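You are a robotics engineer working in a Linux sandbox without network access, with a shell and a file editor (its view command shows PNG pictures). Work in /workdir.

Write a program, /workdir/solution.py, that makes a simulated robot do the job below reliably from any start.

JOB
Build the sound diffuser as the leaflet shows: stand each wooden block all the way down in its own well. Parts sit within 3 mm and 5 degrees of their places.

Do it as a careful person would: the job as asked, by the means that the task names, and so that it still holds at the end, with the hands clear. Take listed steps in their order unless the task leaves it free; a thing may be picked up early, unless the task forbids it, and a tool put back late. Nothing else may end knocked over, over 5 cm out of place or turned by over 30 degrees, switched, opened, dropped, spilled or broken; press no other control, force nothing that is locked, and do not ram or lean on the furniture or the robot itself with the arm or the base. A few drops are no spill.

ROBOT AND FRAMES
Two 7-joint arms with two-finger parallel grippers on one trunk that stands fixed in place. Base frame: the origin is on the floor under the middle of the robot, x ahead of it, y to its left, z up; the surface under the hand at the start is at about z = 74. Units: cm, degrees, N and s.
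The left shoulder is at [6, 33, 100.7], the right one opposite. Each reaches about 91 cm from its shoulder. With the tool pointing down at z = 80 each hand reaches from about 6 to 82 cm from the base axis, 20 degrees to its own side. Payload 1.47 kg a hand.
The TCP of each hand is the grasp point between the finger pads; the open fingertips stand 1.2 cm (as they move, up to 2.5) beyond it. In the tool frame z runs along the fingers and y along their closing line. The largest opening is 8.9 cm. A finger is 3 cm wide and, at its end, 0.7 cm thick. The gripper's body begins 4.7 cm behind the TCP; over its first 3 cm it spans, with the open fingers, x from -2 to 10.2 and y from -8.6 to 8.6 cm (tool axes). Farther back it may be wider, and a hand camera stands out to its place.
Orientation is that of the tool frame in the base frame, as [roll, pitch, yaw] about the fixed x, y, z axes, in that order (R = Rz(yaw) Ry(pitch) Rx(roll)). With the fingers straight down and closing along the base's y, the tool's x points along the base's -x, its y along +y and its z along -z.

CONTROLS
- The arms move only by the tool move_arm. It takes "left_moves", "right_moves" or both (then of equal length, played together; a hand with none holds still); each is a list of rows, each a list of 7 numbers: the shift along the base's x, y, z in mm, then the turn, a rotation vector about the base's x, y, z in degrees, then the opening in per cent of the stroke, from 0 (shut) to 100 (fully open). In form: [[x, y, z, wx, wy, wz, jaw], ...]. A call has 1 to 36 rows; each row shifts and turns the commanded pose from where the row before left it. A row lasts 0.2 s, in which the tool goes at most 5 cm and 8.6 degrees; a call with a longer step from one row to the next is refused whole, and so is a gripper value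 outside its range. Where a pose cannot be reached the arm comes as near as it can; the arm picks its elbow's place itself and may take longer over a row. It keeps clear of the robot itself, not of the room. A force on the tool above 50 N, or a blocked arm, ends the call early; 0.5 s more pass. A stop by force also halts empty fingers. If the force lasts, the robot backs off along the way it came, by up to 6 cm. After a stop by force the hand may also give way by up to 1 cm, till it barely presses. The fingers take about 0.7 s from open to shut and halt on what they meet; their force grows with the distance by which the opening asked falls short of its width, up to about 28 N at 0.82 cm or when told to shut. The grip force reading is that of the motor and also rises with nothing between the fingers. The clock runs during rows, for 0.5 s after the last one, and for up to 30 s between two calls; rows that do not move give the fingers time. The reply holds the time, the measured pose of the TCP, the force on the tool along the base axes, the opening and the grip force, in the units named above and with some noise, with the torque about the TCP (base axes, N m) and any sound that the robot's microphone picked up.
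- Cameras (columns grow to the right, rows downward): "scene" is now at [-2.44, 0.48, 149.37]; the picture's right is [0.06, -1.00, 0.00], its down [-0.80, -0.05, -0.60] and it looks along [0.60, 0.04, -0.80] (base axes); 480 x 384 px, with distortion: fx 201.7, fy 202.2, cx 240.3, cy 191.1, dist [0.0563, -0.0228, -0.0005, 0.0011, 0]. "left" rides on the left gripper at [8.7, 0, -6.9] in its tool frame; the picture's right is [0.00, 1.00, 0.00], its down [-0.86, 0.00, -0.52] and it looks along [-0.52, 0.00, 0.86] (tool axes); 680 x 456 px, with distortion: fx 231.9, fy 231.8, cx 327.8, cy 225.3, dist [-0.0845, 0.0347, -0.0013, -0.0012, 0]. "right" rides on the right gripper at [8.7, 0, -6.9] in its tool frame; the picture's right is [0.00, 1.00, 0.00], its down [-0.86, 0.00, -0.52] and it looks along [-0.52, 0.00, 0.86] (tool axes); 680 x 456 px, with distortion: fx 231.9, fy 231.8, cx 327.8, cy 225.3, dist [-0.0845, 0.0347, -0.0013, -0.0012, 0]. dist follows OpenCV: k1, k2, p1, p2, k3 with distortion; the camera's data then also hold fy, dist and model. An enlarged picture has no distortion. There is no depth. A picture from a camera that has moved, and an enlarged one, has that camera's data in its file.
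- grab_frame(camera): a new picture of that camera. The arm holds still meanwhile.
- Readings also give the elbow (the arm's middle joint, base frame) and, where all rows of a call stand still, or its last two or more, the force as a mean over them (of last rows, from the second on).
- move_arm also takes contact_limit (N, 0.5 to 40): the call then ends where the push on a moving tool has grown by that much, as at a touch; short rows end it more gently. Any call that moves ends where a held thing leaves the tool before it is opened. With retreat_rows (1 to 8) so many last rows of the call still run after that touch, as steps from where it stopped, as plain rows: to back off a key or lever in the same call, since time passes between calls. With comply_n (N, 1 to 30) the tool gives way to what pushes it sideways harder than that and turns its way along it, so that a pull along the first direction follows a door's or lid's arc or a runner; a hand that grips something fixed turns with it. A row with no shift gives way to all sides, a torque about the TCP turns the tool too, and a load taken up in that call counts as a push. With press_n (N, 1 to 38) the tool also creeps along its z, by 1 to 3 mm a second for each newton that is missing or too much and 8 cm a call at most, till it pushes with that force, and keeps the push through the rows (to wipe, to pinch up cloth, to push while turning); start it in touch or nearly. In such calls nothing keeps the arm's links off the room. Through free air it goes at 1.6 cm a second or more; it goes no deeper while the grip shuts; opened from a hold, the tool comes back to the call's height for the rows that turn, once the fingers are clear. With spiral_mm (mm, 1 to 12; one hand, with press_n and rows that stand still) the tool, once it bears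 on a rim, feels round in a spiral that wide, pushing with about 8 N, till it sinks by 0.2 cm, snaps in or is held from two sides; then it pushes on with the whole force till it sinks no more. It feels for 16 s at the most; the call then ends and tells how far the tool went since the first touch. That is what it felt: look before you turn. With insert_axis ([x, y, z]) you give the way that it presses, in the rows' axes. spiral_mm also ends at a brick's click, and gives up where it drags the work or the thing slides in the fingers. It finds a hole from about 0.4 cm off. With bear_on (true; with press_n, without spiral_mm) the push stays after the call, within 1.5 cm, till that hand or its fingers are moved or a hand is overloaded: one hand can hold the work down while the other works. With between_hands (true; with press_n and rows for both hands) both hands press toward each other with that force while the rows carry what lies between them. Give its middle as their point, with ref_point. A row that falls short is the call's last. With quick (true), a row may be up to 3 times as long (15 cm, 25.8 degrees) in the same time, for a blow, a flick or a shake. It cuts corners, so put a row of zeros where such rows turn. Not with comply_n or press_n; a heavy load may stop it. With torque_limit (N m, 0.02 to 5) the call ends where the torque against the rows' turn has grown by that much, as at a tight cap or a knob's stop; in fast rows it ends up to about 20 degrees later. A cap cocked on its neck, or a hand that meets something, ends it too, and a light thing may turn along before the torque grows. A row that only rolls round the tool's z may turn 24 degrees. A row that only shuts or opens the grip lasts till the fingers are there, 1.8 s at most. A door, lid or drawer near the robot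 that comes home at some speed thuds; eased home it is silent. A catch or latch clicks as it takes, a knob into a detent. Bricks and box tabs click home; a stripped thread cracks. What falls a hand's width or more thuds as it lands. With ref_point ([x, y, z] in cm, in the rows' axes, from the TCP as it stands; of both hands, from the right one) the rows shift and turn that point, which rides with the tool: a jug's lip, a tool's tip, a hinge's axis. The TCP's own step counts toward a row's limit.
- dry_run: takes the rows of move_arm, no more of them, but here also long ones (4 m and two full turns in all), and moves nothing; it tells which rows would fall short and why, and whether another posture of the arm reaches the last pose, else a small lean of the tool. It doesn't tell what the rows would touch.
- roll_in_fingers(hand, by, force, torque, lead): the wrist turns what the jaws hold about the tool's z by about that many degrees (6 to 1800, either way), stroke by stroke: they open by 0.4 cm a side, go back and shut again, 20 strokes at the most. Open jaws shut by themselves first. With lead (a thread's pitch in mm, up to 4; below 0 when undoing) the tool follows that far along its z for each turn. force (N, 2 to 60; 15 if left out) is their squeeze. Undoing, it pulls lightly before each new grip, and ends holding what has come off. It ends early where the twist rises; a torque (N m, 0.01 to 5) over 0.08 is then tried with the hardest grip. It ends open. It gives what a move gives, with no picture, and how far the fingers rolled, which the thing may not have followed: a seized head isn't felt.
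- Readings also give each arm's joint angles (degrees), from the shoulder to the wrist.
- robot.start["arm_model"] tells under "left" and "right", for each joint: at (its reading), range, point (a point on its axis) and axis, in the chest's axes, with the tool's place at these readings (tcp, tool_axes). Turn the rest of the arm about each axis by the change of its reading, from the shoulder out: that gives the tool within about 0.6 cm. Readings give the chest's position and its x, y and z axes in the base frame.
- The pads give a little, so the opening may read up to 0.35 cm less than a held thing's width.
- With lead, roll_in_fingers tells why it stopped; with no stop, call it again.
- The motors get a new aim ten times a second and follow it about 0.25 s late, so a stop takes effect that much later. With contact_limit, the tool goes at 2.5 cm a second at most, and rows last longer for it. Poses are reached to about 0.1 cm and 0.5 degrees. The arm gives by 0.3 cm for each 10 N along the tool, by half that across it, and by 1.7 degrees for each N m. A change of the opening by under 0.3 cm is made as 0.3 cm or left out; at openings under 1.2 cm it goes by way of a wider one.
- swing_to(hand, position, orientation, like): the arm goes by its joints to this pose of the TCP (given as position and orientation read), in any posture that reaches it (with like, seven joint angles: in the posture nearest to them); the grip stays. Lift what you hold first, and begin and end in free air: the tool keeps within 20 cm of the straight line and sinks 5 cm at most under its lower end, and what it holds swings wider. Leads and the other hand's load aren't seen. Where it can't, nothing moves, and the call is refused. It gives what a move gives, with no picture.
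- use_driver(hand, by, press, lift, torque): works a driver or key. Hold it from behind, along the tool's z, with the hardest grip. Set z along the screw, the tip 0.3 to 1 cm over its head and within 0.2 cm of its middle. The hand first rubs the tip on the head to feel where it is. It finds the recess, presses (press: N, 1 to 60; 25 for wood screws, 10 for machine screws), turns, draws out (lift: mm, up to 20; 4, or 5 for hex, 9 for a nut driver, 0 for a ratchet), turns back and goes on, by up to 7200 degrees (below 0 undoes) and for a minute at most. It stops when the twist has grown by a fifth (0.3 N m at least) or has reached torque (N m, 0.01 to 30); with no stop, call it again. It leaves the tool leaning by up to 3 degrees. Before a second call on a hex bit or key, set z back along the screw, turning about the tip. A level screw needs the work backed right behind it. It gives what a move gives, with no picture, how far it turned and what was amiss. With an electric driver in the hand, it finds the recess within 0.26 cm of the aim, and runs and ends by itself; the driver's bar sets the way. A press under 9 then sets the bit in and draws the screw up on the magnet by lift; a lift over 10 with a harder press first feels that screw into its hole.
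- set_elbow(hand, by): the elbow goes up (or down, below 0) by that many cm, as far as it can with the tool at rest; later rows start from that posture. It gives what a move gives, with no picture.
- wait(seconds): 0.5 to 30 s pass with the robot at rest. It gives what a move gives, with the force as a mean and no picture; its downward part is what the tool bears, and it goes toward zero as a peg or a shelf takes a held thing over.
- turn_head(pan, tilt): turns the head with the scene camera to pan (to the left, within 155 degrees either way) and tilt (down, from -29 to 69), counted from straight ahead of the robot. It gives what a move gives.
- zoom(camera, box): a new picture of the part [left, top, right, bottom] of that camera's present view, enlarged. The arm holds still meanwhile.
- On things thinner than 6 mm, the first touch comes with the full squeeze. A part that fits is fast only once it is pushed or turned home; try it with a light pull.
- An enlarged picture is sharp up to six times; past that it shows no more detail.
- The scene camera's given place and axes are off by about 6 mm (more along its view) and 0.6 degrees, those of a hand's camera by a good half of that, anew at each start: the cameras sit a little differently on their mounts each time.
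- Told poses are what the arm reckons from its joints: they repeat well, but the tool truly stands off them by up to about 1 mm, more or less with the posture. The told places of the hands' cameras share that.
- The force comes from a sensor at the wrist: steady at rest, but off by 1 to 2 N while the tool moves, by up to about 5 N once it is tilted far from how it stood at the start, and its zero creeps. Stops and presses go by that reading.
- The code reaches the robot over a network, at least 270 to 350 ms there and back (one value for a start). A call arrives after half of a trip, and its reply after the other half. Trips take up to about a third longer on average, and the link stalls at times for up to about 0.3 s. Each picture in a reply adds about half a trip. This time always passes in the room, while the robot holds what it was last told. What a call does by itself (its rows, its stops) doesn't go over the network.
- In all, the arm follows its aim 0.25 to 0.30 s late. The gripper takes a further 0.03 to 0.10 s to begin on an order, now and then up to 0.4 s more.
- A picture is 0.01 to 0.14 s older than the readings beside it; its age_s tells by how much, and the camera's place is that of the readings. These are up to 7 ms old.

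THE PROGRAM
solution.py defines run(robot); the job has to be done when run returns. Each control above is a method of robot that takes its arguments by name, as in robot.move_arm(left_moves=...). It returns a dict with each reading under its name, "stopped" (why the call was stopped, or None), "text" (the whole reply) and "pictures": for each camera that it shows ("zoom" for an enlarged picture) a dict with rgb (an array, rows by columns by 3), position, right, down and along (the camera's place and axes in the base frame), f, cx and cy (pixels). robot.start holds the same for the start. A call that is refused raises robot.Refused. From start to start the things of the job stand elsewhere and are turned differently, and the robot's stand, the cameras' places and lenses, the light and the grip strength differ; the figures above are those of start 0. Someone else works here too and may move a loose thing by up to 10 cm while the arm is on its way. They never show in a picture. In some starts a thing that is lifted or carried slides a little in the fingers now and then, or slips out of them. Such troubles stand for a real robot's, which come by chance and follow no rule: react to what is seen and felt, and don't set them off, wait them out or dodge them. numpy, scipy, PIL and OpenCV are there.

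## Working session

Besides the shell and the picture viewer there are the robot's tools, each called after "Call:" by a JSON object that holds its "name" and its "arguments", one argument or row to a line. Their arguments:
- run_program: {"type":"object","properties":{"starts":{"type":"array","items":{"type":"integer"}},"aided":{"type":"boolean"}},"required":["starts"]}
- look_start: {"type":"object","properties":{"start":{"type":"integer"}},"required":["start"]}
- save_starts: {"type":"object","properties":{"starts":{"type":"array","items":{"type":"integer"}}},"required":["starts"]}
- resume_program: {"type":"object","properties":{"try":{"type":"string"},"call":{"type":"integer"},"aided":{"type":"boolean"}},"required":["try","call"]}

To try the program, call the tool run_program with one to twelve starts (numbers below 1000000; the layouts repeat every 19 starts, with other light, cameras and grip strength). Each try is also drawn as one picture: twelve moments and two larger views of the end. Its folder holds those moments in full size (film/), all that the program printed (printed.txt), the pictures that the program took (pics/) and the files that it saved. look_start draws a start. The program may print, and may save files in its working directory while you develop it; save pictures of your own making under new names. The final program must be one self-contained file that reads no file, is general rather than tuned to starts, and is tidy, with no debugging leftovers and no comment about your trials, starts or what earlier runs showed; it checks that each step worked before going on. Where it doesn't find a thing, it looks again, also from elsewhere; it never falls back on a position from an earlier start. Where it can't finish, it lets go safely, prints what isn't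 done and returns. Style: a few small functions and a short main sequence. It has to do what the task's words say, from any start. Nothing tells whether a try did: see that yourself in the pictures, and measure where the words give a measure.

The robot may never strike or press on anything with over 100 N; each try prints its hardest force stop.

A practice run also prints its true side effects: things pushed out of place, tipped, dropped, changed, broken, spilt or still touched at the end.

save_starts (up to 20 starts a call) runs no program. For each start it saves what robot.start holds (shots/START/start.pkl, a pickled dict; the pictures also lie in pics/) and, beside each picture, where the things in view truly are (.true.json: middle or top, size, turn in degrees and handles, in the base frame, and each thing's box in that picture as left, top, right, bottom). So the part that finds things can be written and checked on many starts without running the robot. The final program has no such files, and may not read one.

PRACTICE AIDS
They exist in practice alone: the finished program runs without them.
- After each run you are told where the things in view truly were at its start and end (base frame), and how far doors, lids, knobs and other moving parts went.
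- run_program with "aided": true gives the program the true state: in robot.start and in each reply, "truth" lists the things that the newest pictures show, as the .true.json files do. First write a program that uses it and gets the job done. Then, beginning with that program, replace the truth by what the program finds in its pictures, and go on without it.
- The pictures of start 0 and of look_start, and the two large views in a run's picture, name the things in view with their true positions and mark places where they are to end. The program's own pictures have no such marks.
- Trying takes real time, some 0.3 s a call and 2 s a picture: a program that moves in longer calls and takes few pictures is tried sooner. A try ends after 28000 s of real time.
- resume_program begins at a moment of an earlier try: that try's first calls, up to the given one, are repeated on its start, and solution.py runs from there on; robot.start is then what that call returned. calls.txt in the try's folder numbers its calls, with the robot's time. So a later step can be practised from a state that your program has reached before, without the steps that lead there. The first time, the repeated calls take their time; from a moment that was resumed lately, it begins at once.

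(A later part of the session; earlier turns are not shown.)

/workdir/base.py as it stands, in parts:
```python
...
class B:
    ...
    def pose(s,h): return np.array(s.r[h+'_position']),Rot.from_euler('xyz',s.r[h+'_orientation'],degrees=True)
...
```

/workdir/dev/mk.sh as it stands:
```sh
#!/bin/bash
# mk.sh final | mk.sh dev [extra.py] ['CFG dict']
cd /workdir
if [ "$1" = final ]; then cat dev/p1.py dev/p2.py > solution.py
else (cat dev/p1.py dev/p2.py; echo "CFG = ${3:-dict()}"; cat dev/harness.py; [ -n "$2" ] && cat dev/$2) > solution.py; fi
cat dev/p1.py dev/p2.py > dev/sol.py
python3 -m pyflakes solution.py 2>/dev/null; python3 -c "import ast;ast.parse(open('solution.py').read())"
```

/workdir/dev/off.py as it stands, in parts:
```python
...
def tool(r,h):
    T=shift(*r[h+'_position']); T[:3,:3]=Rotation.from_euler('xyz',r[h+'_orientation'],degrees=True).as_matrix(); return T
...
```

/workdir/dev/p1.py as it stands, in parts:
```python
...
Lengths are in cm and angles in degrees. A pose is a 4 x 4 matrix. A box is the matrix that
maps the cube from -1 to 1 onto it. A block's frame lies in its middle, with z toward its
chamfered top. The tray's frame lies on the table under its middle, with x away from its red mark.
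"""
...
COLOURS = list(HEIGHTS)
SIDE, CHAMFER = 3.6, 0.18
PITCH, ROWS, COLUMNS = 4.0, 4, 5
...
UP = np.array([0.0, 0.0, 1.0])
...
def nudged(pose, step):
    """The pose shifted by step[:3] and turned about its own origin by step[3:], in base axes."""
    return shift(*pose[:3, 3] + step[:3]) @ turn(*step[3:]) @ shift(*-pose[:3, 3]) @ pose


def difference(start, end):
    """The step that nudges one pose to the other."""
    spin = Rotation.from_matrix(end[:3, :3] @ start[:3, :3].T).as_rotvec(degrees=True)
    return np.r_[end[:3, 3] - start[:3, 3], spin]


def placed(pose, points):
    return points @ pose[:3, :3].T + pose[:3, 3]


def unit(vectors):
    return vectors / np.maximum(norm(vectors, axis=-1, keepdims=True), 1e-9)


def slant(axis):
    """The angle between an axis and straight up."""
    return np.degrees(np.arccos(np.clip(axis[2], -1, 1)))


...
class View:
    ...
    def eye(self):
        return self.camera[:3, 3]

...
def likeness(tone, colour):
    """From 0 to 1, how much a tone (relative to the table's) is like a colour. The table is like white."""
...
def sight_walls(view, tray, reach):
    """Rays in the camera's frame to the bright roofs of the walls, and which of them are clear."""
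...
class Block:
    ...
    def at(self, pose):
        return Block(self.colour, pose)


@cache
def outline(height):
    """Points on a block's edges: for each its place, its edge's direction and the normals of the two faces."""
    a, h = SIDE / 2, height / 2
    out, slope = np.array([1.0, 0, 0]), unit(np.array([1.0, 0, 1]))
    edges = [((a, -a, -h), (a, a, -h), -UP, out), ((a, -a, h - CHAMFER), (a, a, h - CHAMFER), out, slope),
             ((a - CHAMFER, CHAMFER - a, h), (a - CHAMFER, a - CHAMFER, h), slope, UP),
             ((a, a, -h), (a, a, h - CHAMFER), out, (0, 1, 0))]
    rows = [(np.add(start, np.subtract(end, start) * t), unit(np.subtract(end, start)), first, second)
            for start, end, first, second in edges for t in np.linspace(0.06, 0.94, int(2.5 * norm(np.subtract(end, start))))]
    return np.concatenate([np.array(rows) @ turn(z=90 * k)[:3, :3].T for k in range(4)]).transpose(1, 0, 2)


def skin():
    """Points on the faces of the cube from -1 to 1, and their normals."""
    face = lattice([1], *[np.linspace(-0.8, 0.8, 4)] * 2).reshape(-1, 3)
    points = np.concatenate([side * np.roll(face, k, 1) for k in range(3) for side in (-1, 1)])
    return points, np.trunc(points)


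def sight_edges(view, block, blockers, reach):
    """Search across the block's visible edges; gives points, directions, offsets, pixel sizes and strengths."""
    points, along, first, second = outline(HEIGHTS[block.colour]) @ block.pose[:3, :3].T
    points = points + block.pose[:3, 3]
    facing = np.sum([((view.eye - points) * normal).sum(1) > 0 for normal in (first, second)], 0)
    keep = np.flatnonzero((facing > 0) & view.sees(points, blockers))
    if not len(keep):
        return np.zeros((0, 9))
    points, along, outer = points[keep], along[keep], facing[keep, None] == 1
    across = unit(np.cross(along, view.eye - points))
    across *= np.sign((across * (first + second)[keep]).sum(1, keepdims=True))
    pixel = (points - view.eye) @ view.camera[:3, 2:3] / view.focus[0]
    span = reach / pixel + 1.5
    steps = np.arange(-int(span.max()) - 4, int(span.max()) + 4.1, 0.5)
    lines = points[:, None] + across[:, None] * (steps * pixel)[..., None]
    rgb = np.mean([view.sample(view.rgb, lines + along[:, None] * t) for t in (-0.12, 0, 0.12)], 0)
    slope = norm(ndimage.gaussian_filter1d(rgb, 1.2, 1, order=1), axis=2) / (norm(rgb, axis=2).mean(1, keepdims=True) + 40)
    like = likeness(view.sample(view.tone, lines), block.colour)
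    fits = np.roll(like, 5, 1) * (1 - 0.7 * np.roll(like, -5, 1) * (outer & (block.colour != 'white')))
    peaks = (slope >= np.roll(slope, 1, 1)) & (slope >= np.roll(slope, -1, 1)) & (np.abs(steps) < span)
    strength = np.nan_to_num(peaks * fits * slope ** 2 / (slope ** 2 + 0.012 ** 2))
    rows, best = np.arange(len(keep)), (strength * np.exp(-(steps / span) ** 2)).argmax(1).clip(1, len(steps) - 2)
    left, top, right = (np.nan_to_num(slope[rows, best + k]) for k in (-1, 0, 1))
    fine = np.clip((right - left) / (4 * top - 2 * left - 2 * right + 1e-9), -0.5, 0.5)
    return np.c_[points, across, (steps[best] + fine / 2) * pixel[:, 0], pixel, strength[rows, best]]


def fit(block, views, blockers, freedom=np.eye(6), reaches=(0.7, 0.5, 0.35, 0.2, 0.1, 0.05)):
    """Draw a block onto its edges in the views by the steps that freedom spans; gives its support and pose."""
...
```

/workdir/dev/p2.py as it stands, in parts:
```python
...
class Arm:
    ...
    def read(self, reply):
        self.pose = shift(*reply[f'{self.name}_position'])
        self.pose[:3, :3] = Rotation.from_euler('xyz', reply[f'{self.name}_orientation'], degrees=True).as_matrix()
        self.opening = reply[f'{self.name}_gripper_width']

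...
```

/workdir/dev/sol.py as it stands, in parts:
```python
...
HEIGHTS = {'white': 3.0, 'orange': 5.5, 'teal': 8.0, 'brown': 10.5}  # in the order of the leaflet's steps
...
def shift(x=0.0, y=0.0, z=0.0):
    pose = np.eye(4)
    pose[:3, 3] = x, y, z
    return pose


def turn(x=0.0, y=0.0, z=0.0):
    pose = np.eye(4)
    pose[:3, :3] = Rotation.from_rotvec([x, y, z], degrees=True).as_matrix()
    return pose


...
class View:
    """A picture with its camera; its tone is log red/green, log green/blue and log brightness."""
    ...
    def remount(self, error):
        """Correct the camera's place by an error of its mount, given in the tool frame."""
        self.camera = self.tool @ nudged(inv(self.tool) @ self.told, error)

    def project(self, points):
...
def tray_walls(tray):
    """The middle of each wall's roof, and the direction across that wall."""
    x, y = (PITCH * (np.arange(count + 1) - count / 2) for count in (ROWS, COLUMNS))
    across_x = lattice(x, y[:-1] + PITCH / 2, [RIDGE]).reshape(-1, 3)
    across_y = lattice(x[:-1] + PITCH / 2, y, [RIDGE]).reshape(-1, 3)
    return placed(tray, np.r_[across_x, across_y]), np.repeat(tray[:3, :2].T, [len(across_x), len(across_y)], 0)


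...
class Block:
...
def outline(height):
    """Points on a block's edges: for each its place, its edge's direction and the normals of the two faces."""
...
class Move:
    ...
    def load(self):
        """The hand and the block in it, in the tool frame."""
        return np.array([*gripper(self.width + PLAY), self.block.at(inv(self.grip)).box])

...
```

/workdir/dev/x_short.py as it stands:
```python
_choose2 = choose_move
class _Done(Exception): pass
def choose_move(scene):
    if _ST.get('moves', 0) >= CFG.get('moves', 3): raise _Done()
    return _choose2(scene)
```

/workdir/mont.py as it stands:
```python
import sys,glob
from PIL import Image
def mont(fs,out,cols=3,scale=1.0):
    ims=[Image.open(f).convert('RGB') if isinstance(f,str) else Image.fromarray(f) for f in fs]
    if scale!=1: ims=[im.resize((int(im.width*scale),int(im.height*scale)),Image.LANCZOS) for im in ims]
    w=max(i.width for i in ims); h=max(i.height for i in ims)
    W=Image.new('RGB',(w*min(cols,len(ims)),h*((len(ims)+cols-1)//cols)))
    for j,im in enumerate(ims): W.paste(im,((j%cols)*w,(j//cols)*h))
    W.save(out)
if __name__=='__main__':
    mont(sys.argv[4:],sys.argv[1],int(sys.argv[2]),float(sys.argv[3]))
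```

```bash
cd /workdir; cut -c1-215 runs/009_start0/out.txt | grep -v '^ \|^Trace' | head -120
```

```text
[4 t11 r7] match_tray v 0 0.97 [58.2  5.8 75. ] 0.4s
[12 t28 r17] calibrate [1, 2, 3, 4] 0.98 [-0.22 -0.04  0.05 -0.08 -0.05 -0.08] [57.97  6.07 74.01] yaw -0.01 0.2s
[16 t39 r24] match_tray v 5 0.87 [58.8  5.6 75. ] 0.3s
[24 t58 r35] calibrate [6, 7, 8, 9] 0.96 [-0.46 -0.5   0.44  0.19  0.01  0.04] [58.01  5.97 74.15] yaw -0.07 0.2s
[28 t70 r42] print v 10 0.66 [82.76 -5.33 80.36] [-0.02  1.    0.  ] 0.3s
[29 t70 r43] print v 11 0.72 [82.51 -5.34 80.43] [-0.02  1.    0.  ] 0.4s
[29 t70 r43] cells twoboo-bwtbowtwwt-ob
[33 t82 r49] print v 12 0.68 [82.69 -5.27 80.36] [0. 1. 0.] 0.3s
[34 t82 r50] print v 13 0.74 [82.52 -5.35 80.34] [0. 1. 0.] 0.3s
[34 t82 r50] cells twoboo-bwtbowtwwt-ob
[54 t130 r86] search brown 4 -> 4 [14, 15, 16, 17, 18, 19, 20, 21] 8.1s
[54 t130 r86]      brown [ 61.07 -10.01  79.06] slant 180 yaw 30 err [-10.63 -28.41  -0.14]
[54 t130 r86]      brown [65.42 26.51 79.04] slant 179 yaw 141 err [-6.28  8.11 -0.16]
[54 t130 r86]      brown [59.47 43.3  78.95] slant 179 yaw -72 err [ 0.07  0.1  -0.25]
[54 t130 r86]      brown [71.68 18.44 79.  ] slant 179 yaw -112 err [-0.02  0.04 -0.2 ]
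[54 t130 r93] search teal 4 -> 4 [14, 15, 16, 17, 18, 19, 20, 21] 6.9s
[54 t130 r93]      teal [44.26 -7.61 77.83] slant 180 yaw 52 err [-0.04 -0.01 -0.17]
[54 t130 r93]      teal [ 37.78 -24.9   78.08] slant 180 yaw 104 err [-0.02 -0.    0.08]
[54 t130 r93]      teal [43.62 15.57 77.71] slant 180 yaw 29 err [-0.08  0.07 -0.29]
[54 t130 r93]      teal [75.78 29.69 77.64] slant 180 yaw -163 err [ 0.08 -0.01 -0.36]
[54 t130 r102] search orange 5 -> 5 [14, 15, 16, 17, 18, 19, 20, 21] 9.0s
[54 t130 r102]      orange [52.88 37.31 76.46] slant 179 yaw 163 err [ 0.08  0.11 -0.24]
[54 t130 r102]      orange [ 67.57 -27.5   76.52] slant 178 yaw 55 err [-0.03 -0.1  -0.18]
[54 t130 r102]      orange [32.14 33.95 76.4 ] slant 179 yaw -93 err [-0.06  0.05 -0.3 ]
[54 t130 r102]      orange [ 58.17 -33.57  76.55] slant 179 yaw 121 err [-0.13 -0.07 -0.15]
[54 t130 r102]      orange [ 42.08 -14.22  76.56] slant 179 yaw -118 err [-0.02 -0.02 -0.14]
[54 t130 r113] search white 5 -> 5 [14, 15, 16, 17, 18, 19, 20, 21] 10.8s
[54 t130 r113]      white [ 48.69 -23.88  75.25] slant 179 yaw 115 err [-0.11 -0.08 -0.25]
[54 t130 r113]      white [ 68.37 -15.34  75.27] slant 178 yaw 88 err [-0.03 -0.14 -0.23]
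[54 t130 r113]      white [46.25 34.16 75.58] slant 0 yaw 144 err [0.05 0.06 0.08]
[54 t130 r113]      white [67.84 42.15 75.14] slant 177 yaw 171 err [-0.06  0.05 -0.36]
[54 t130 r113]      white [21.73 -9.46 74.91] slant 38 yaw -168 err [-27.07  14.34  -0.59]
[62 t179 r135] inspect white [67.84 42.15 75.14] slant 177 yaw 171 => 0.87 white [67.8  42.23 75.5 ] slant 180 yaw 171 err [-0.1   0.13  0.  ] [0.87 0.43 0.41 0.41 0.31 0.33] [22, 23, 24]
[70 t202 r147] inspect white [21.73 -9.46 74.91] slant 38 yaw -168 => 0.05 white [21.3  -9.49 75.29] slant 96 yaw -174 err [-27.5   14.31  -0.21] [0.03 0.03 0.05 0.05 0.03 0.03] [25, 26, 27]
[70 t202 r147] survey done 17 seated 0 36.6s
[73 t208 r151] MOVE 1 left white [67.8  42.23 75.5 ] slant 180 yaw 171 -> [32.99  0.   75.8 ] slant 90 tilts 36 54 grip [ 0.    1.54 -2.12] 0.2s
[77 t222 r157]   mv left [67.99, 43.8, 77.72] [180.0, 36.0, 80.9] F [0.0, 0.1, 0.1] w 4.99 q [-22  61   1  57  30  82  50] 
[78 t223 r158]   pre 0.92 [ 0.04  0.09 -0.04] v 28 err [0.04 0.22 0.  ]
[81 t232 r165]   hold True 0.8 1 [-0.21  0.21  6.01] v 29 togo [  0.06  -0.08 -11.7    5.91   0.23   0.12] err [ 0.01  0.02 -0.17]
[83 t240 r170]   mv left [32.94, 2.12, 79.47] [-179.8, -48.1, -90.2] F [0.1, 0.3, -0.1] w 3.58 q [  -7    8   44  151  103   33 -151] 
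[84 t243 r172]   mv left [33.02, 1.97, 77.82] [-179.8, -47.9, -90.2] F [0.0, 0.4, 0.8] w 3.58 q [  -6   13   42  149  105   31 -156] stopped in row 11 (left hand): the force on the tool changed by as much as was ask
[85 t243 r173]   hold True 0.76 1 [0.01 0.04 0.04] v 30 togo [-0.05  0.06 -0.02 -0.05  0.13  0.08] err [ 0.02  0.08 -0.15]
[105 t287 r203] search white 1 -> 1 [31, 32, 33, 34, 35, 36, 37, 38] 2.9s
[105 t287 r203]      white [21.57 -1.58 75.34] slant 135 yaw 50 err [-11.43  -1.78  -0.46]
[112 t312 r215] inspect white [21.57 -1.58 75.34] slant 135 yaw 50 => 0.04 white [21.24 -1.6  75.67] slant 140 yaw 49 err [-11.76  -1.8   -0.13] [0.04 0.03 0.04 0.04 0.04 0.04] [39, 40, 41]
[112 t312 r215] survey done 17 seated 0 7.0s
[113 t312 r216] MOVE 2 right white [ 48.69 -23.88  75.25] slant 1 yaw 115 -> [55.99 -1.98 76.58] slant 0 tilts 1 0 grip [0.   0.   2.62] 0.0s
[117 t325 r221]   mv right [48.57, -23.95, 77.96] [179.0, 0.0, 23.8] F [-0.1, 0.2, 0.1] w 4.99 q [ 24  13 -11 136   3  31 -14] 
[118 t327 r222]   pre 0.45 [-0.14 -0.05 -0.69] v 42 err [-0.25 -0.03 -0.25]
[121 t332 r226]   hold True 0.47 1 [-0.14 -0.2  -1.5 ] v 43 togo [ 0.17 -0.1  -5.06 -0.1  -1.3  -0.17] err [-0.37 -0.04  0.01]
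[123 t336 r229]   mv right [56.12, -2.03, 80.8] [179.7, -1.3, -0.4] F [-0.1, 0.0, 0.0] w 3.58 q [40 33 -9 99  5 47 29] 
[124 t339 r230]   mv right [56.16, -1.95, 80.14] [179.7, -1.7, -0.2] F [-0.1, 0.2, 0.4] w 3.58 q [ 40  34  -9 100   5  46  29] stopped in row 7 (right hand): the force on the tool changed by as much as was asked; th
[125 t339 r231]   hold True 0.45 1 [ 0.02 -0.04  5.46] v 44 togo [-0.1  -0.07 -1.11  0.31  5.66  0.13] err [-0.29 -0.06  0.06]
[125 t339 r231]   set_down FAILED
[128 t342 r234]   hold True 0.47 1 [-0.22  0.18 -1.1 ] v 45 togo [ 0.24 -0.06 -5.61 -0.1  -1.24 -0.36] err [-0.54 -0.07 -0.04]
[130 t347 r237]   mv right [56.46, -2.03, 80.84] [179.7, 2.8, 0.1] F [-0.1, 0.2, -0.3] w 3.58 q [37 36 -8 94  7 54 27] 
[131 t350 r239]   mv right [56.52, -2.0, 80.27] [179.8, 2.6, -0.1] F [-0.4, 0.5, 0.5] w 3.58 q [37 36 -7 94  7 53 27] stopped in row 8 (right hand): the force on the tool changed by as much as was asked; the 
[132 t350 r240]   hold True 0.48 1 [ 0.17 -0.13  1.06] v 46 togo [-0.23 -0.02 -1.21  0.2   1.32  0.02] err [-0.36 -0.11  0.06]
[132 t350 r240]   set_down FAILED
[135 t354 r243]   hold True 0.47 1 [-0.08  0.   -0.6 ] v 47 togo [ 0.06 -0.07 -4.82  0.1  -0.48 -0.07] err [-0.46 -0.06  0.07]
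[137 t358 r246]   mv right [56.47, -2.06, 80.77] [-179.5, 2.9, 0.0] F [0.1, 0.2, -0.1] w 3.58 q [36 36 -7 94  7 53 26] 
[138 t361 r247]   mv right [56.45, -1.96, 80.28] [179.8, 3.0, -0.1] F [0.1, 0.1, 0.0] w 3.58 q [37 36 -7 94  7 53 27] stopped in row 7 (right hand): the force on the tool changed by as much as was asked; the 
[139 t361 r248]   hold True 0.48 1 [-0.07  0.1  -0.39] v 48 togo [ 0.   -0.06 -1.13  0.2  -0.07  0.02] err [-0.5  -0.07 -0.02]
[139 t361 r248]   set_down FAILED
[142 t374 r257]   mv right [48.96, -23.78, 78.25] [179.1, 3.2, 23.7] F [-0.3, 0.4, -0.1] w 3.58 q [ 23  15 -10 132   2  36 -12] 
[143 t375 r258]   mv right [49.02, -23.77, 78.06] [179.1, 3.2, 23.7] F [0.0, 0.4, -0.3] w 3.58 q [ 23  15 -10 132   2  36 -12] stopped in row 3 (right hand): the force on the tool changed by as much as was asked; th
[145 t379 r260] TROUBLE in carry_out the white block would not go down
[165 t425 r301] search white 2 -> 1 [49, 50, 51, 52, 53, 54, 55, 56] 10.4s
[165 t425 r301]      white [ 49.   -23.78  75.58] slant 0 yaw 24 err [0.   0.02 0.08]
[171 t455 r316] inspect white [ 49.   -23.78  75.58] slant 0 yaw 24 => 0.68 white [ 48.99 -23.75  75.85] slant 0 yaw 24 err [-0.01  0.05  0.35] [0.68 0.66 0.43 0.39 0.26 0.35] [57, 58, 59]
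[171 t455 r316] survey done 17 seated 0 14.1s
[172 t455 r317] MOVE 3 right white [ 48.99 -23.75  75.85] slant 0 yaw 24 -> [55.99 -1.98 76.58] slant 0 tilts 0 0 grip [0.   0.   2.62] 0.0s
[176 t469 r323]   mv right [48.94, -23.75, 78.46] [-179.5, 0.0, 23.4] F [0.0, 0.6, 0.5] w 4.99 q [ 21  13  -9 135   5  32 -15] 
[177 t471 r324]   pre 0.63 [-0.01  0.03 -0.21] v 60 err [-0.02 -0.01  0.35]
[180 t475 r328]   hold True 0.51 1 [-0.3   0.36 -0.89] v 61 togo [ 0.34 -0.08 -4.45 -0.3  -0.59  0.03] err [-0.34 -0.05 -0.  ]
[182 t480 r331]   mv right [56.22, -2.06, 81.32] [-179.7, -1.3, -0.1] F [-0.1, 0.2, 0.0] w 3.58 q [35 32 -4 99  2 47 30] 
[183 t482 r333]   mv right [56.23, -1.99, 80.64] [179.9, -1.2, 0.0] F [-0.3, 0.2, 0.7] w 3.58 q [36 33 -4 99  2 47 30] stopped in row 8 (right hand): the force on the tool changed by as much as was asked; the 
[184 t482 r334]   hold True 0.48 1 [ 0.03 -0.08  5.54] v 62 togo [-0.03 -0.04 -1.08  0.1   5.85 -0.07] err [-0.27  0.    0.13]
[184 t482 r334]   set_down FAILED
[187 t486 r338]   hold True 0.43 31 [-0.32  0.24 -1.71] v 63 togo [ 0.34 -0.01 -4.63 -0.2  -1.66 -0.05] err [-0.64 -0.12 -0.12]
[189 t492 r341]   mv right [56.7, -2.05, 81.42] [179.8, 3.0, 0.0] F [0.1, 0.8, 0.0] w 3.58 q [34 36 -3 93  4 55 28] 
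[190 t494 r343]   mv right [56.82, -2.0, 80.72] [-179.8, 2.9, -0.1] F [-0.2, 0.5, 0.7] w 3.58 q [33 36 -3 93  4 53 28] stopped in row 8 (right hand): the force on the tool changed by as much as was asked; the 
[191 t494 r344]   hold True 0.49 1 [ 0.05 -0.07  0.34] v 64 togo [-0.13 -0.04 -1.02 -0.2   0.37  0.04] err [-0.57 -0.09 -0.13]
[191 t494 r344]   set_down FAILED
[194 t498 r348]   hold True 0.42 31 [-0.07  0.08 -0.45] v 65 togo [-0.01  0.09 -4.77  0.2  -0.18  0.02] err [-0.59 -0.12 -0.18]
[196 t503 r352]   mv right [56.75, -1.99, 81.45] [179.8, 3.0, -0.1] F [0.1, 0.3, -0.3] w 3.58 q [33 36 -3 93  4 55 29] 
[197 t506 r354]   mv right [56.8, -1.99, 80.74] [179.9, 2.8, 0.0] F [0.2, 0.2, 0.5] w 3.58 q [33 36 -3 93  4 54 29] stopped in row 8 (right hand): the force on the tool changed by as much as was asked; the 
[198 t506 r354]   hold True 0.48 1 [ 0.12 -0.06  0.44] v 66 togo [-0.17 -0.04 -1.02  0.1   0.47 -0.07] err [-0.53 -0.1  -0.03]
[198 t506 r354]   set_down FAILED
[201 t519 r365]   mv right [49.57, -23.46, 78.8] [180.0, 3.3, 23.3] F [0.3, 0.5, -0.4] w 3.58 q [ 19  15  -6 131   2  38 -12] 
[202 t520 r366]   mv right [49.56, -23.46, 78.55] [180.0, 3.3, 23.3] F [-0.1, 0.4, 0.2] w 3.58 q [ 19  15  -6 131   2  38 -12] stopped in row 3 (right hand): the force on the tool changed by as much as was asked; th
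[204 t524 r368] TROUBLE in carry_out the white block would not go down
[224 t570 r402] search white 2 -> 2 [67, 68, 69, 70, 71, 72, 73, 74] 5.6s
[224 t570 r402]      white [ 49.32 -23.57  75.26] slant 179 yaw -66 err [-0.08 -0.07 -0.24]
[224 t570 r402]      white [60.5  51.5  75.32] slant 4 yaw 127 err [-0.1   0.2  -0.18]
[230 t594 r415] inspect white [ 49.32 -23.57  75.26] slant 179 yaw -66 => 0.64 white [ 49.35 -23.49  75.87] slant 0 yaw -67 err [-0.05  0.01  0.37] [0.62 0.64 0.3  0.4  0.43 0.39] [75, 76, 77]
[238 t614 r426] inspect white [60.5  51.5  75.32] slant 4 yaw 127 => 0.8 white [60.52 51.39 75.5 ] slant 180 yaw 125 err [-0.08  0.09  0.  ] [0.47 0.8  0.31 0.31 0.33 0.41] [78, 79, 80]
[238 t614 r426] survey done 18 seated 0 10.0s
[238 t614 r426] Traceback (most recent call last):
<run_path>._Done

[238 t614 r426] END 18 unfilled; setbacks 2 moves 3 cpu 75
```

```bash
cd /workdir; cat > dev/lv.py <<'E'
import sys,pickle,glob
sys.path.insert(0,'/workdir/dev'); sys.path.insert(0,'/workdir')
from sol import *
import sol
from mont import mont
np.set_printoptions(suppress=True,linewidth=200,precision=2)
class Log:
    def __init__(s,name):
        s.d=pickle.load(open(glob.glob(f'/workdir/runs/{name}*/log.pkl')[0] if not name.startswith('/') else name,'rb')); s.__dict__.update(s.d); s.c={}
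    def v(s,i,mount=None):
        r=s.views[i]; p=dict(r['pic']); p['rgb']=cv2.imdecode(p['rgb'],1)
        v=View(p,r['tool'],r['opening']); v.tone-=r['neutral']; v.remount(r['mount'] if mount is None else mount); v.index=i; v.truth=r['truth']; v.arm=r['arm']; return v
def B(t): return Block(*t)
def draw(v,blocks=(),tray=None,gain=1):
    im=np.clip(v.rgb*gain,0,255).astype(np.uint8).copy()
    for b in blocks:
        P,_,f,s=outline(HEIGHTS[b.colour])@b.pose[:3,:3].T; P=P+b.pose[:3,3]
        k=(((v.eye-P)*f).sum(1)>0)|(((v.eye-P)*s).sum(1)>0)
        for u in v.project(P[k]): cv2.circle(im,(int(round(u[0]*8)),int(round(u[1]*8))),8,(0,255,0),-1,cv2.LINE_AA,3)
    if tray is not None:
        for u in v.project(tray_walls(tray)[0]): cv2.circle(im,(int(round(u[0]*8)),int(round(u[1]*8))),12,(0,0,255),-1,cv2.LINE_AA,3)
    return im
def truth_blocks(v):
    return [Block(t['name'].split()[0],shift(*t['centre'])@turn(z=t['yaw'])) for t in v.truth if 'block' in t['name']]
E
python3 - <<'E'
import sys; sys.path.insert(0,'dev')
from lv import *
L=Log('009_start0')
ims=[draw(L.v(i)) for i in (22,23,58,29,43,44)]
mont(ims,'/tmp/a.png',3,0.8)
E
```

```text
(no output)
```

View /tmp/a.png

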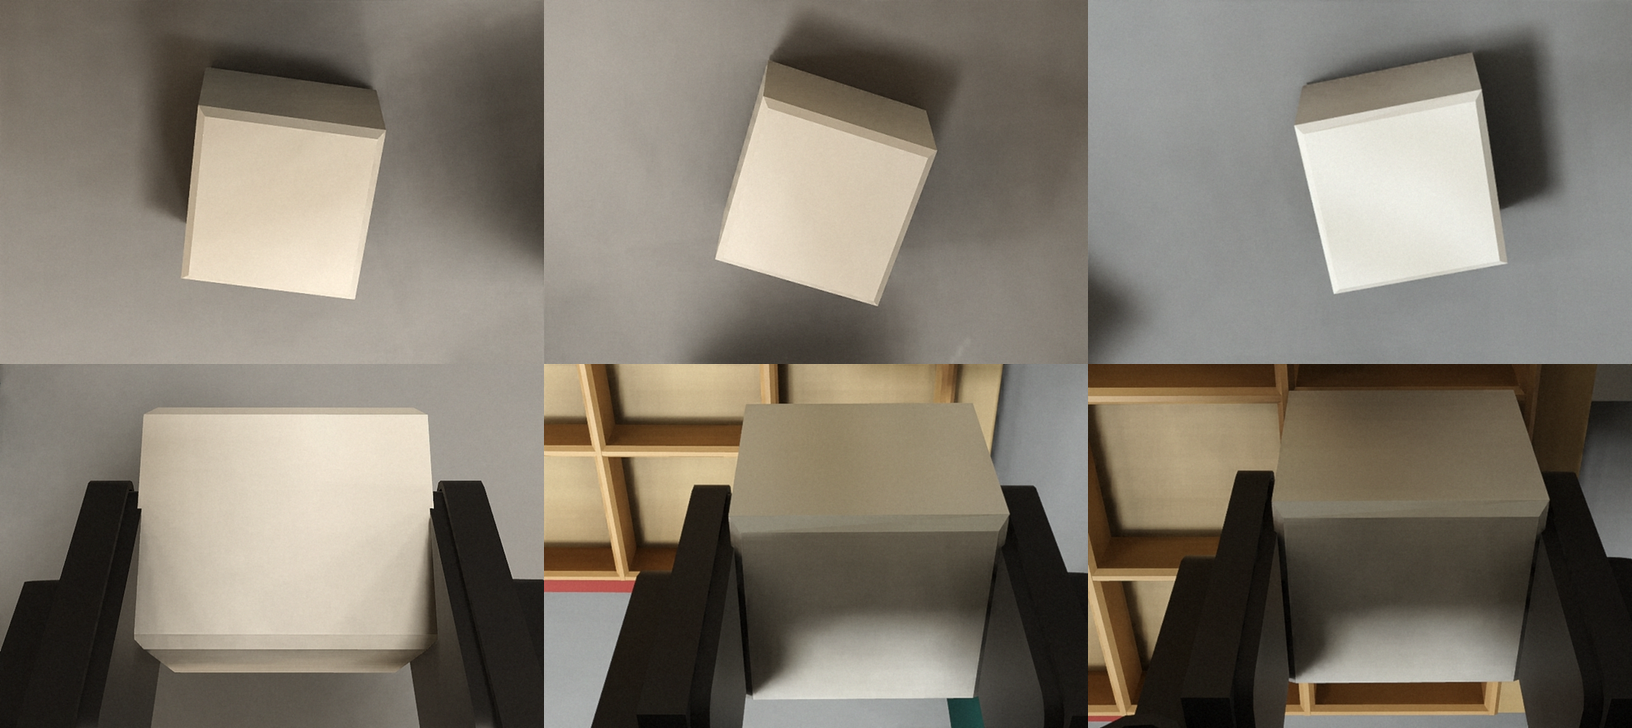

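```bash
cd /workdir; python3 - <<'E'
import sys; sys.path.insert(0,'dev')
from lv import *
L=Log('009_start0')
def wire(v,pose,H,ct=(.18,.18),cb=(.18,.18)):
    im=v.rgb.astype(np.uint8).copy(); a=1.8;h=H/2
    for w,z in ((a-ct[0],h),(a,h-ct[1]),(a,-h+cb[1]),(a-cb[0],-h)):
        for u in v.project(placed(pose,np.array([[w,w,z],[w,-w,z],[-w,-w,z],[-w,w,z]]))): cv2.circle(im,(int(round(u[0]*8)),int(round(u[1]*8))),14,(255,0,0),-1,cv2.LINE_AA,3)
    return im
ims=[]
for i in (28,29,30,22):
    v=L.v(i)
    e=[e for e in L.events if e[0]=='hold' and e[1]==i]
    if e: pose=v.tool@inv(e[0][3])
    else: pose=shift(67.9,42.1,75.5)@turn(z=-99)
    ims.append(wire(v,pose,3.0))
mont(ims,'/tmp/a.png',2,1.1)
E
```

```text
(no output)
```

View /tmp/a.png

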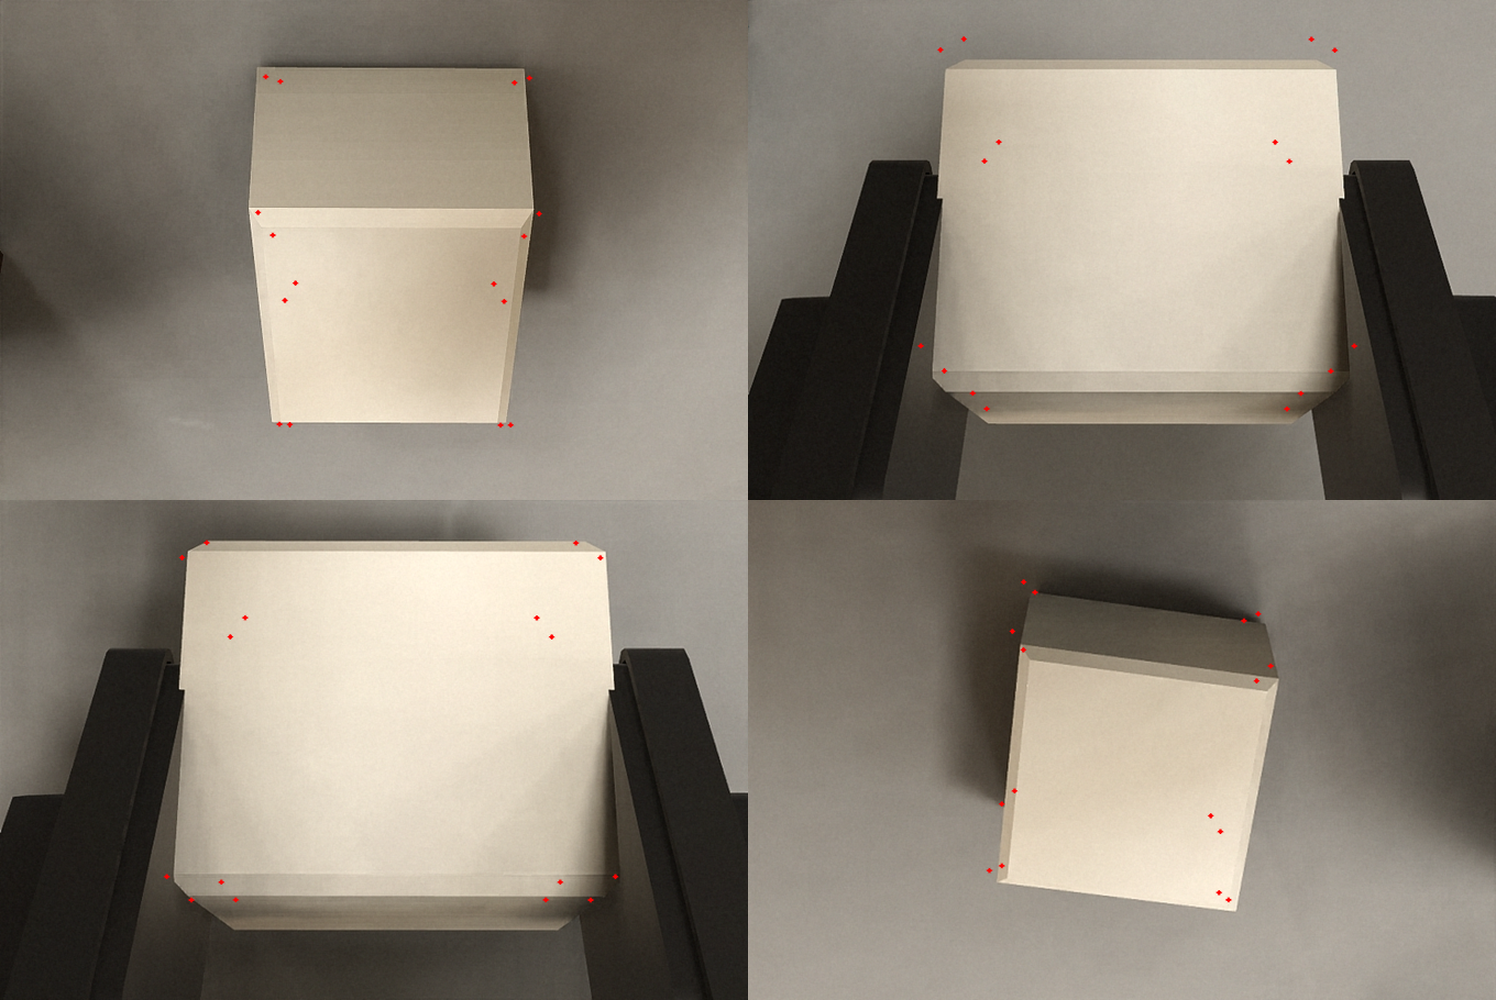

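```bash
cd /workdir; python3 - <<'E'
s=open('dev/p1.py').read()
a=s.index("@cache\ndef outline"); b=s.index("def skin()")
s=s[:a]+'''@cache
def outline(height):
    """Points on a block's edges: for each its place, its edge's direction and the normals of the two faces."""
    a, b, h = SIDE / 2, SIDE / 2 - CHAMFER, height / 2
    out, slope = (1, 0, 0), unit(np.array([1, 0, 1]))
    edges = [((a, -a, h - CHAMFER), (a, a, h - CHAMFER), out, slope), ((b, -b, h), (b, b, h), slope, UP),
             ((a, a, -0.2), (a, a, h - CHAMFER), out, (0, 1, 0))]
    rows = np.array([(np.add(start, np.subtract(end, start) * t), unit(np.subtract(end, start)), first, second)
                     for start, end, first, second in edges for t in np.linspace(0.1, 0.9, int(2.5 * norm(np.subtract(end, start))))])
    return np.concatenate([rows @ (turn(z=90 * k) @ turn(x=flip))[:3, :3].T for k in range(4) for flip in (0, 180)]).transpose(1, 0, 2)


'''+s[b:]
s=s.replace("with z toward its\nchamfered top.","with z along its\nheight.")
open('dev/p1.py','w').write(s)
E
dev/mk.sh dev x_short.py "dict(moves=3)"
python3 - <<'E'
import sys; sys.path.insert(0,'dev')
from lv import *
L=Log('009_start0')
for ch in (.13,.15,.16,.17,.18,.2,.22):
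    sol.CHAMFER=ch; outline.cache_clear(); out=[]
    for e in L.events:
        if e[0]=='inspect' and e[2][0][1][0,3]>30:
            b=B(e[2][0]); V=[L.v(i) for i in e[1]]; sc,p=fit(b,V,[]); out+=[sc,p[2,3]]
    for i in (29,30,43,44):
        e=[e for e in L.events if e[0]=='hold' and e[1]==i][0]; v=L.v(i)
        sc,p=fit(Block('white',v.tool@inv(e[4])),[v],[]); out+=[sc,(inv(v.tool)@p)[1,3]]
    print(ch,np.array(out))
E
```

```text
0.13 [ 0.73 75.65  0.7  75.81  0.67 75.83  0.71 75.66  0.74  0.03  0.74  0.05  0.26  0.07  0.5  -0.09]
0.15 [ 0.79 75.66  0.8  75.82  0.74 75.84  0.78 75.68  0.9   0.04  0.88  0.06  0.4   0.07  0.51 -0.09]
0.16 [ 0.79 75.67  0.81 75.82  0.75 75.84  0.79 75.69  0.91  0.04  0.72  0.05  0.41  0.08  0.5  -0.09]
0.17 [ 0.78 75.67  0.81 75.83  0.75 75.85  0.79 75.69  0.9   0.04  0.71  0.04  0.38  0.08  0.49 -0.08]
0.18 [ 0.75 75.68  0.78 75.84  0.72 75.85  0.76 75.7   0.8   0.03  0.69  0.03  0.36  0.1   0.45  0.07]
0.2 [ 0.67 75.7   0.69 75.86  0.65 75.87  0.68 75.72  0.68 -0.01  0.61  0.03  0.32  0.12  0.44  0.1 ]
0.22 [ 0.64 75.72  0.63 75.88  0.6  75.89  0.64 75.74  0.68  0.06  0.54  0.04  0.29  0.13  0.45  0.08]
```

```bash
cd /workdir; sed -i 's/SIDE, CHAMFER = 3.6, 0.18/SIDE, CHAMFER = 3.6, 0.16/' dev/p1.py; dev/mk.sh dev x_short.py; cat > dev/truemount.py <<'E'
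from lv import *
def true_mount(L,idx,m0):
    V=[L.v(i) for i in idx]; m=np.array(m0,float)
    for reach in (.5,.3,.2,.1,.1):
        S=[]
        for v in V:
            v.remount(m); T=truth_blocks(v)
            for b in T:
                e=sight_edges(v,b,[o.box for o in T if o is not b],reach)
                if len(e)>8: S.append((v,placed(inv(v.camera),e[:,:3]+e[:,3:6]*e[:,6:7]),e))
        def res(u):
            for v in V: v.remount(u)
            return np.concatenate([((placed(v.camera,p)-e[:,:3])*e[:,3:6]).sum(1)*np.sqrt(e[:,8])/np.hypot(.6*e[:,7],.05) for v,p,e in S])
        m=least_squares(res,m,loss='cauchy').x
    return m
if __name__=='__main__':
    L=Log('009_start0')
    print(L.views[22]['truth'][0])
    for idx,cal in (([14,15,16,17,22,23,24,31,32,33,34,78,79,80,0,10],[1,2,3,4]),([18,19,20,21,57,58,59,75,76,77,35,36,37,38,5],[6,7,8,9])):
        m0=L.views[idx[0]]['mount']; m=true_mount(L,idx,m0); print('cal',m0,'true',m)
        V=[L.v(i,m) for i in cal]
        # tray with mount fixed
        for v in V:
            tray=L.tray
            for reach in (.5,.3,.2):
                rays,clear=sight_walls(v,tray,reach); rays=rays@v.camera[:3,:3].T
                def res(u):
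                    mid,ac=tray_walls(nudged(tray,np.r_[u[:3],0,0,u[3]])); hits=v.eye+rays*(mid[:,2:]-v.eye[2])/rays[:,2:]
                    return ((hits-mid)*ac).sum(1)[clear]/.03
                r=least_squares(res,np.zeros(4),loss='soft_l1'); u=r.x; tray=nudged(tray,np.r_[u[:3],0,0,u[3]])
            print('  view',v.index,tray[:3,3],np.degrees(tray[1,0]).round(2),np.std(r.fun)*.03,v.eye,'tilt',slant(-v.tool[:3,2]).round())
E
cd dev; python3 truemount.py
```

```text
{'name': 'white diffuser block', 'centre': [68.4, -15.2, 75.5], 'size': [3.6, 3.6, 3.0], 'yaw': -91.0, 'tilt': 0, 'foot_top_z': [74.0, 77.0]}
cal [-0.22 -0.04  0.05 -0.08 -0.05 -0.08] true [-0.07  0.05  0.15 -0.06 -0.3  -0.09]
  view 1 [57.9   6.13 73.97] 0.03 0.01590193401085477 [ 47.21   7.24 102.78] tilt 0.0
  view 2 [57.93  6.02 73.99] -0.01 0.01729032254634885 [ 67.81   0.66 102.64] tilt 0.0
  view 3 [58.03  5.98 73.99] -0.04 0.021440670486981755 [ 68.1    0.82 102.77] tilt 0.0
  view 4 [58.05  6.11 73.97] 0.08 0.019617147288918665 [ 50.89  14.27 102.67] tilt 0.0
cal [-0.46 -0.5   0.44  0.19  0.01  0.04] true [-0.19 -0.49  0.62  0.18 -0.39 -0.05]
  view 6 [57.98  6.03 74.04] 0.02 0.025544419152168648 [ 50.53  12.86 102.24] tilt 8.0
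  view 7 [58.04  6.05 74.04] 0.08 0.02439212097213308 [ 53.42  15.7  102.36] tilt 0.0
  view 8 [58.1   5.92 74.08] -0.05 0.013438424578077963 [ 66.79  -1.32 102.42] tilt 0.0
  view 9 [58.01  5.86 74.08] 0.1 0.013614360809467688 [ 63.98  -4.23 102.3 ] tilt 8.0
```

```bash
cd /workdir; cat >> dev/lv.py <<'E'
def edges(v,b,blockers=(),reach=.1,like=False):
    im=v.rgb.astype(np.uint8).copy()
    if like: im[...,2]=likeness(v.tone,b.colour)*255
    e=sight_edges(v,b,list(blockers),reach)
    for u,w,s in zip(v.project(e[:,:3]),v.project(e[:,:3]+e[:,3:6]*e[:,6:7]),e[:,8]):
        cv2.circle(im,(int(round(w[0]*8)),int(round(w[1]*8))),20,(int(255*(1-s)),int(255*s),0),-1,cv2.LINE_AA,3)
        cv2.circle(im,(int(round(u[0]*8)),int(round(u[1]*8))),8,(0,0,0),-1,cv2.LINE_AA,3)
    return im
E
python3 - <<'E'
import sys; sys.path.insert(0,'dev')
from lv import *
L=Log('009_start0'); ims=[]
m=np.array([-0.19,-0.49,0.62,0.18,-0.39,-0.05])
for i in (43,44,45,48,61,63):
    e=[e for e in L.events if e[0]=='hold' and e[1]==i][0]; v=L.v(i,m)
    b=Block('white',v.tool@inv(e[4])); x,y,z=v.tool[:3,:3].T
    sc,p=fit(b,[v],[],np.array([[*x,0,0,0],[*z,0,0,0],[0,0,0,*y]])); sc2,p2=fit(b,[v],[])
    t=min(truth_blocks(v),key=lambda t:norm(t.pose[:3,3]-p[:3,3]))
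    print(i,round(sc,2),p[:3,3]-t.pose[:3,3],slant(p[:3,2]).round(1),round(sc2,2),difference(p,p2),[ (q['tilt']) for q in v.truth if norm(q['centre']-p[:3,3])<1])
    if i in(43,44): ims+=[edges(v,b.at(p)),edges(v,b.at(p),like=True)]
mont(ims,'/tmp/a.png',2,1)
E
```

```text
43 0.4 [-0.14 -0.04 -0.06] 3.6 0.47 [ 0.16  0.05  0.13  0.65 -0.9   0.18] [1]
44 0.4 [-0.05 -0.06 -0.04] 5.3 0.5 [ 0.18  0.07  0.16  1.13 -1.   -0.1 ] [2]
45 0.52 [-0.3  -0.07 -0.17] 1.5 0.55 [ 0.41  0.12  0.28  1.   -2.07 -0.28] [4]
48 0.51 [-0.26 -0.07 -0.14] 0.4 0.56 [ 0.4   0.12  0.29  0.98 -2.11 -0.31] [3]
61 0.43 [-0.15 -0.05 -0.09] 4.0 0.54 [ 0.27  0.07  0.23 -0.1  -1.5   0.25] [1]
63 0.41 [-0.36 -0.12 -0.21] 1.8 0.59 [ 0.48  0.13  0.34  0.14 -2.4   0.11] [4]
```

View /tmp/a.png

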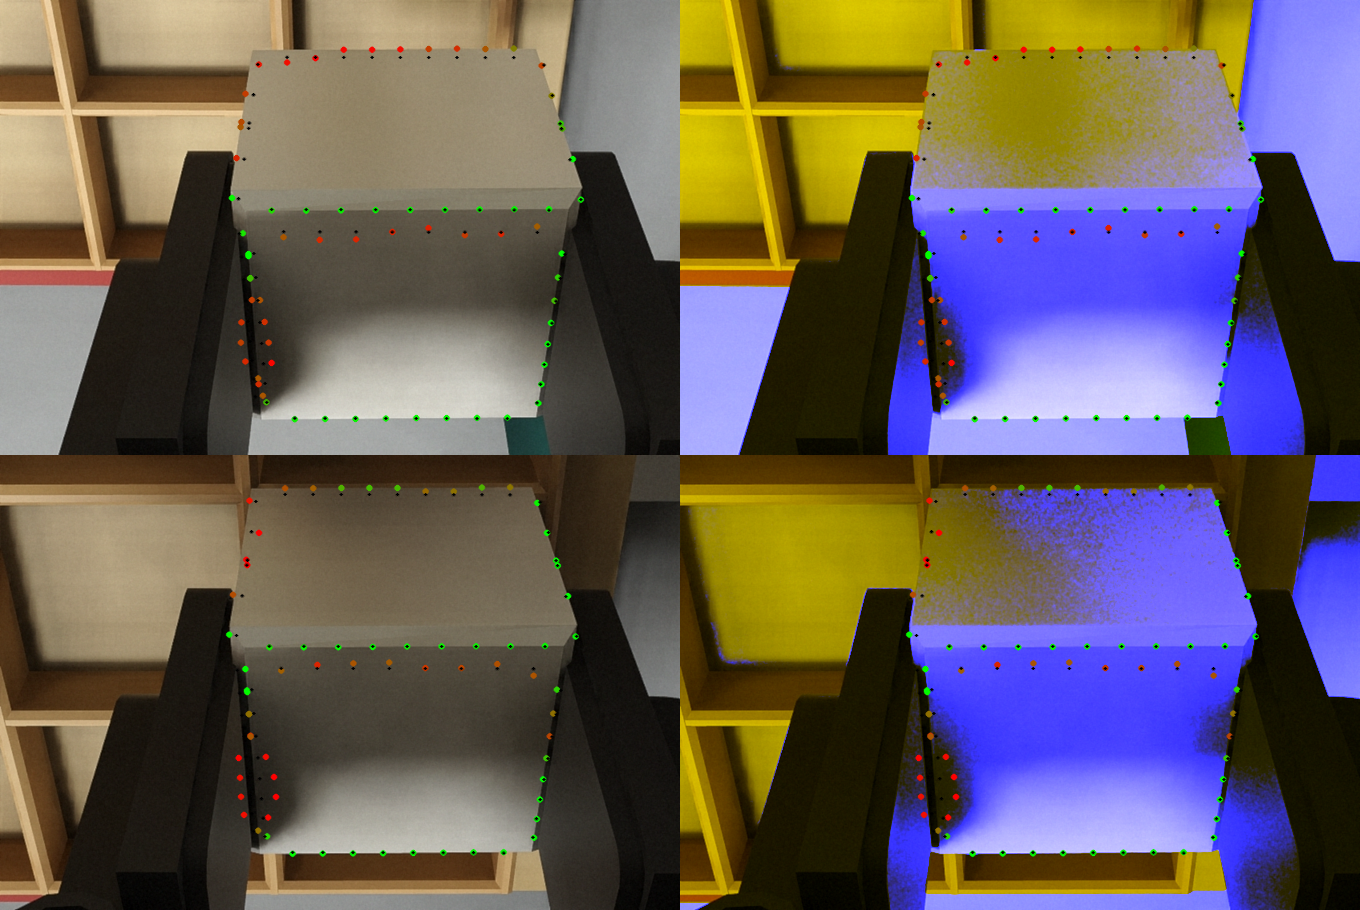

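```bash
cd /workdir; python3 - <<'E'
s=open('dev/p1.py').read()
s=s.replace("""    fits = np.roll(like, 5, 1) * (1 - 0.7 * np.roll(like, -5, 1) * (outer & (block.colour != 'white')))
""","""    doubt = 0.8 if block.colour == 'white' else 0.4  # white takes on the tint of what is near it
    fits = np.maximum(np.roll(like, 5, 1), doubt) * (1 - 0.7 * np.roll(like, -5, 1) * (outer & (block.colour != 'white')))
""")
s=s.replace("((a, a, -0.2), (a, a, h - CHAMFER), out, (0, 1, 0))]","((a, a, 0), (a, a, h - CHAMFER), out, (0, 1, 0))]")
s=s.replace("np.linspace(0.1, 0.9, int(2.5 * norm(np.subtract(end, start))))])","np.linspace(0.1, 0.9, 2 + int(2 * norm(np.subtract(end, start))))])")
open('dev/p1.py','w').write(s)
E
dev/mk.sh dev x_short.py; python3 - <<'E'
import sys; sys.path.insert(0,'dev')
from lv import *
L=Log('009_start0'); ims=[]
m=np.array([-0.19,-0.49,0.62,0.18,-0.39,-0.05])
for i in (43,44,45,46,47,48,61,62,63,64):
    e=[e for e in L.events if e[0]=='hold' and e[1]==i][0]; v=L.v(i,m)
    b=Block('white',v.tool@inv(e[3])); x,y,z=v.tool[:3,:3].T
    F=np.array([[*x,0,0,0],[*z,0,0,0],[0,0,0,*y],[*y,0,0,0]])
    R=[fit(b.at(v.tool@shift(a,0,d+1.5)@turn(y=s)@shift(z=-1.5)@inv(e[3])),[v],[],F) for a,d,s in product((0,-.4,.4),(0,.4,-.4),(0,-8,8))]
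    sc,p=max(R,key=lambda r:r[0]); sc2,p2=fit(b.at(p),[v],[],reaches=(.1,.05,.05))
    t=min(truth_blocks(v),key=lambda t:norm(t.pose[:3,3]-p[:3,3]))
    print(i,round(R[0][0],2),round(sc,2),sum(r[0]>sc-.03 for r in R),p[:3,3]-t.pose[:3,3],slant(p[:3,2]).round(1),round(sc2,2),difference(p,p2),[ (q['tilt']) for q in v.truth if norm(q['centre']-p[:3,3])<1])
    if i in(43,48): ims+=[edges(v,b.at(p))]
mont(ims,'/tmp/a.png',2,1)
E
```

```text
43 0.61 0.72 14 [0.06 0.02 0.05] 0.2 0.75 [ 0.    0.01  0.    0.75 -0.05 -0.14] [1]
44 0.64 0.75 10 [ 0.11 -0.01  0.04] 1.3 0.78 [ 0.    0.01  0.    0.7  -0.04 -0.13] [2]
45 0.65 0.72 1 [0.09 0.03 0.06] 4.3 0.75 [ 0.    0.01  0.    0.66  0.03 -0.2 ] [4]
46 0.65 0.79 7 [ 0.08 -0.03  0.06] 2.9 0.8 [ 0.01  0.01  0.01  0.58 -0.12 -0.15] [3]
47 0.64 0.64 22 [0.06 0.   0.14] 0.8 0.66 [ 0.01  0.02  0.01  1.   -0.03 -0.49] [4]
48 0.64 0.76 4 [0.12 0.03 0.09] 3.2 0.77 [ 0.    0.01  0.    0.49 -0.01 -0.25] [3]
61 0.65 0.77 10 [0.1  0.02 0.07] 0.7 0.78 [-0.   -0.   -0.   -0.03 -0.    0.16] [1]
62 0.68 0.77 8 [0.14 0.07 0.14] 1.5 0.77 [ 0.   -0.    0.    0.01 -0.    0.11] [2]
63 0.67 0.75 2 [0.1  0.01 0.07] 4.3 0.75 [ 0.   -0.    0.    0.06 -0.01  0.04] [4]
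64 0.7 0.84 4 [0.1  0.03 0.03] 2.5 0.83 [ 0.    0.    0.    0.11 -0.01  0.  ] [2]
```

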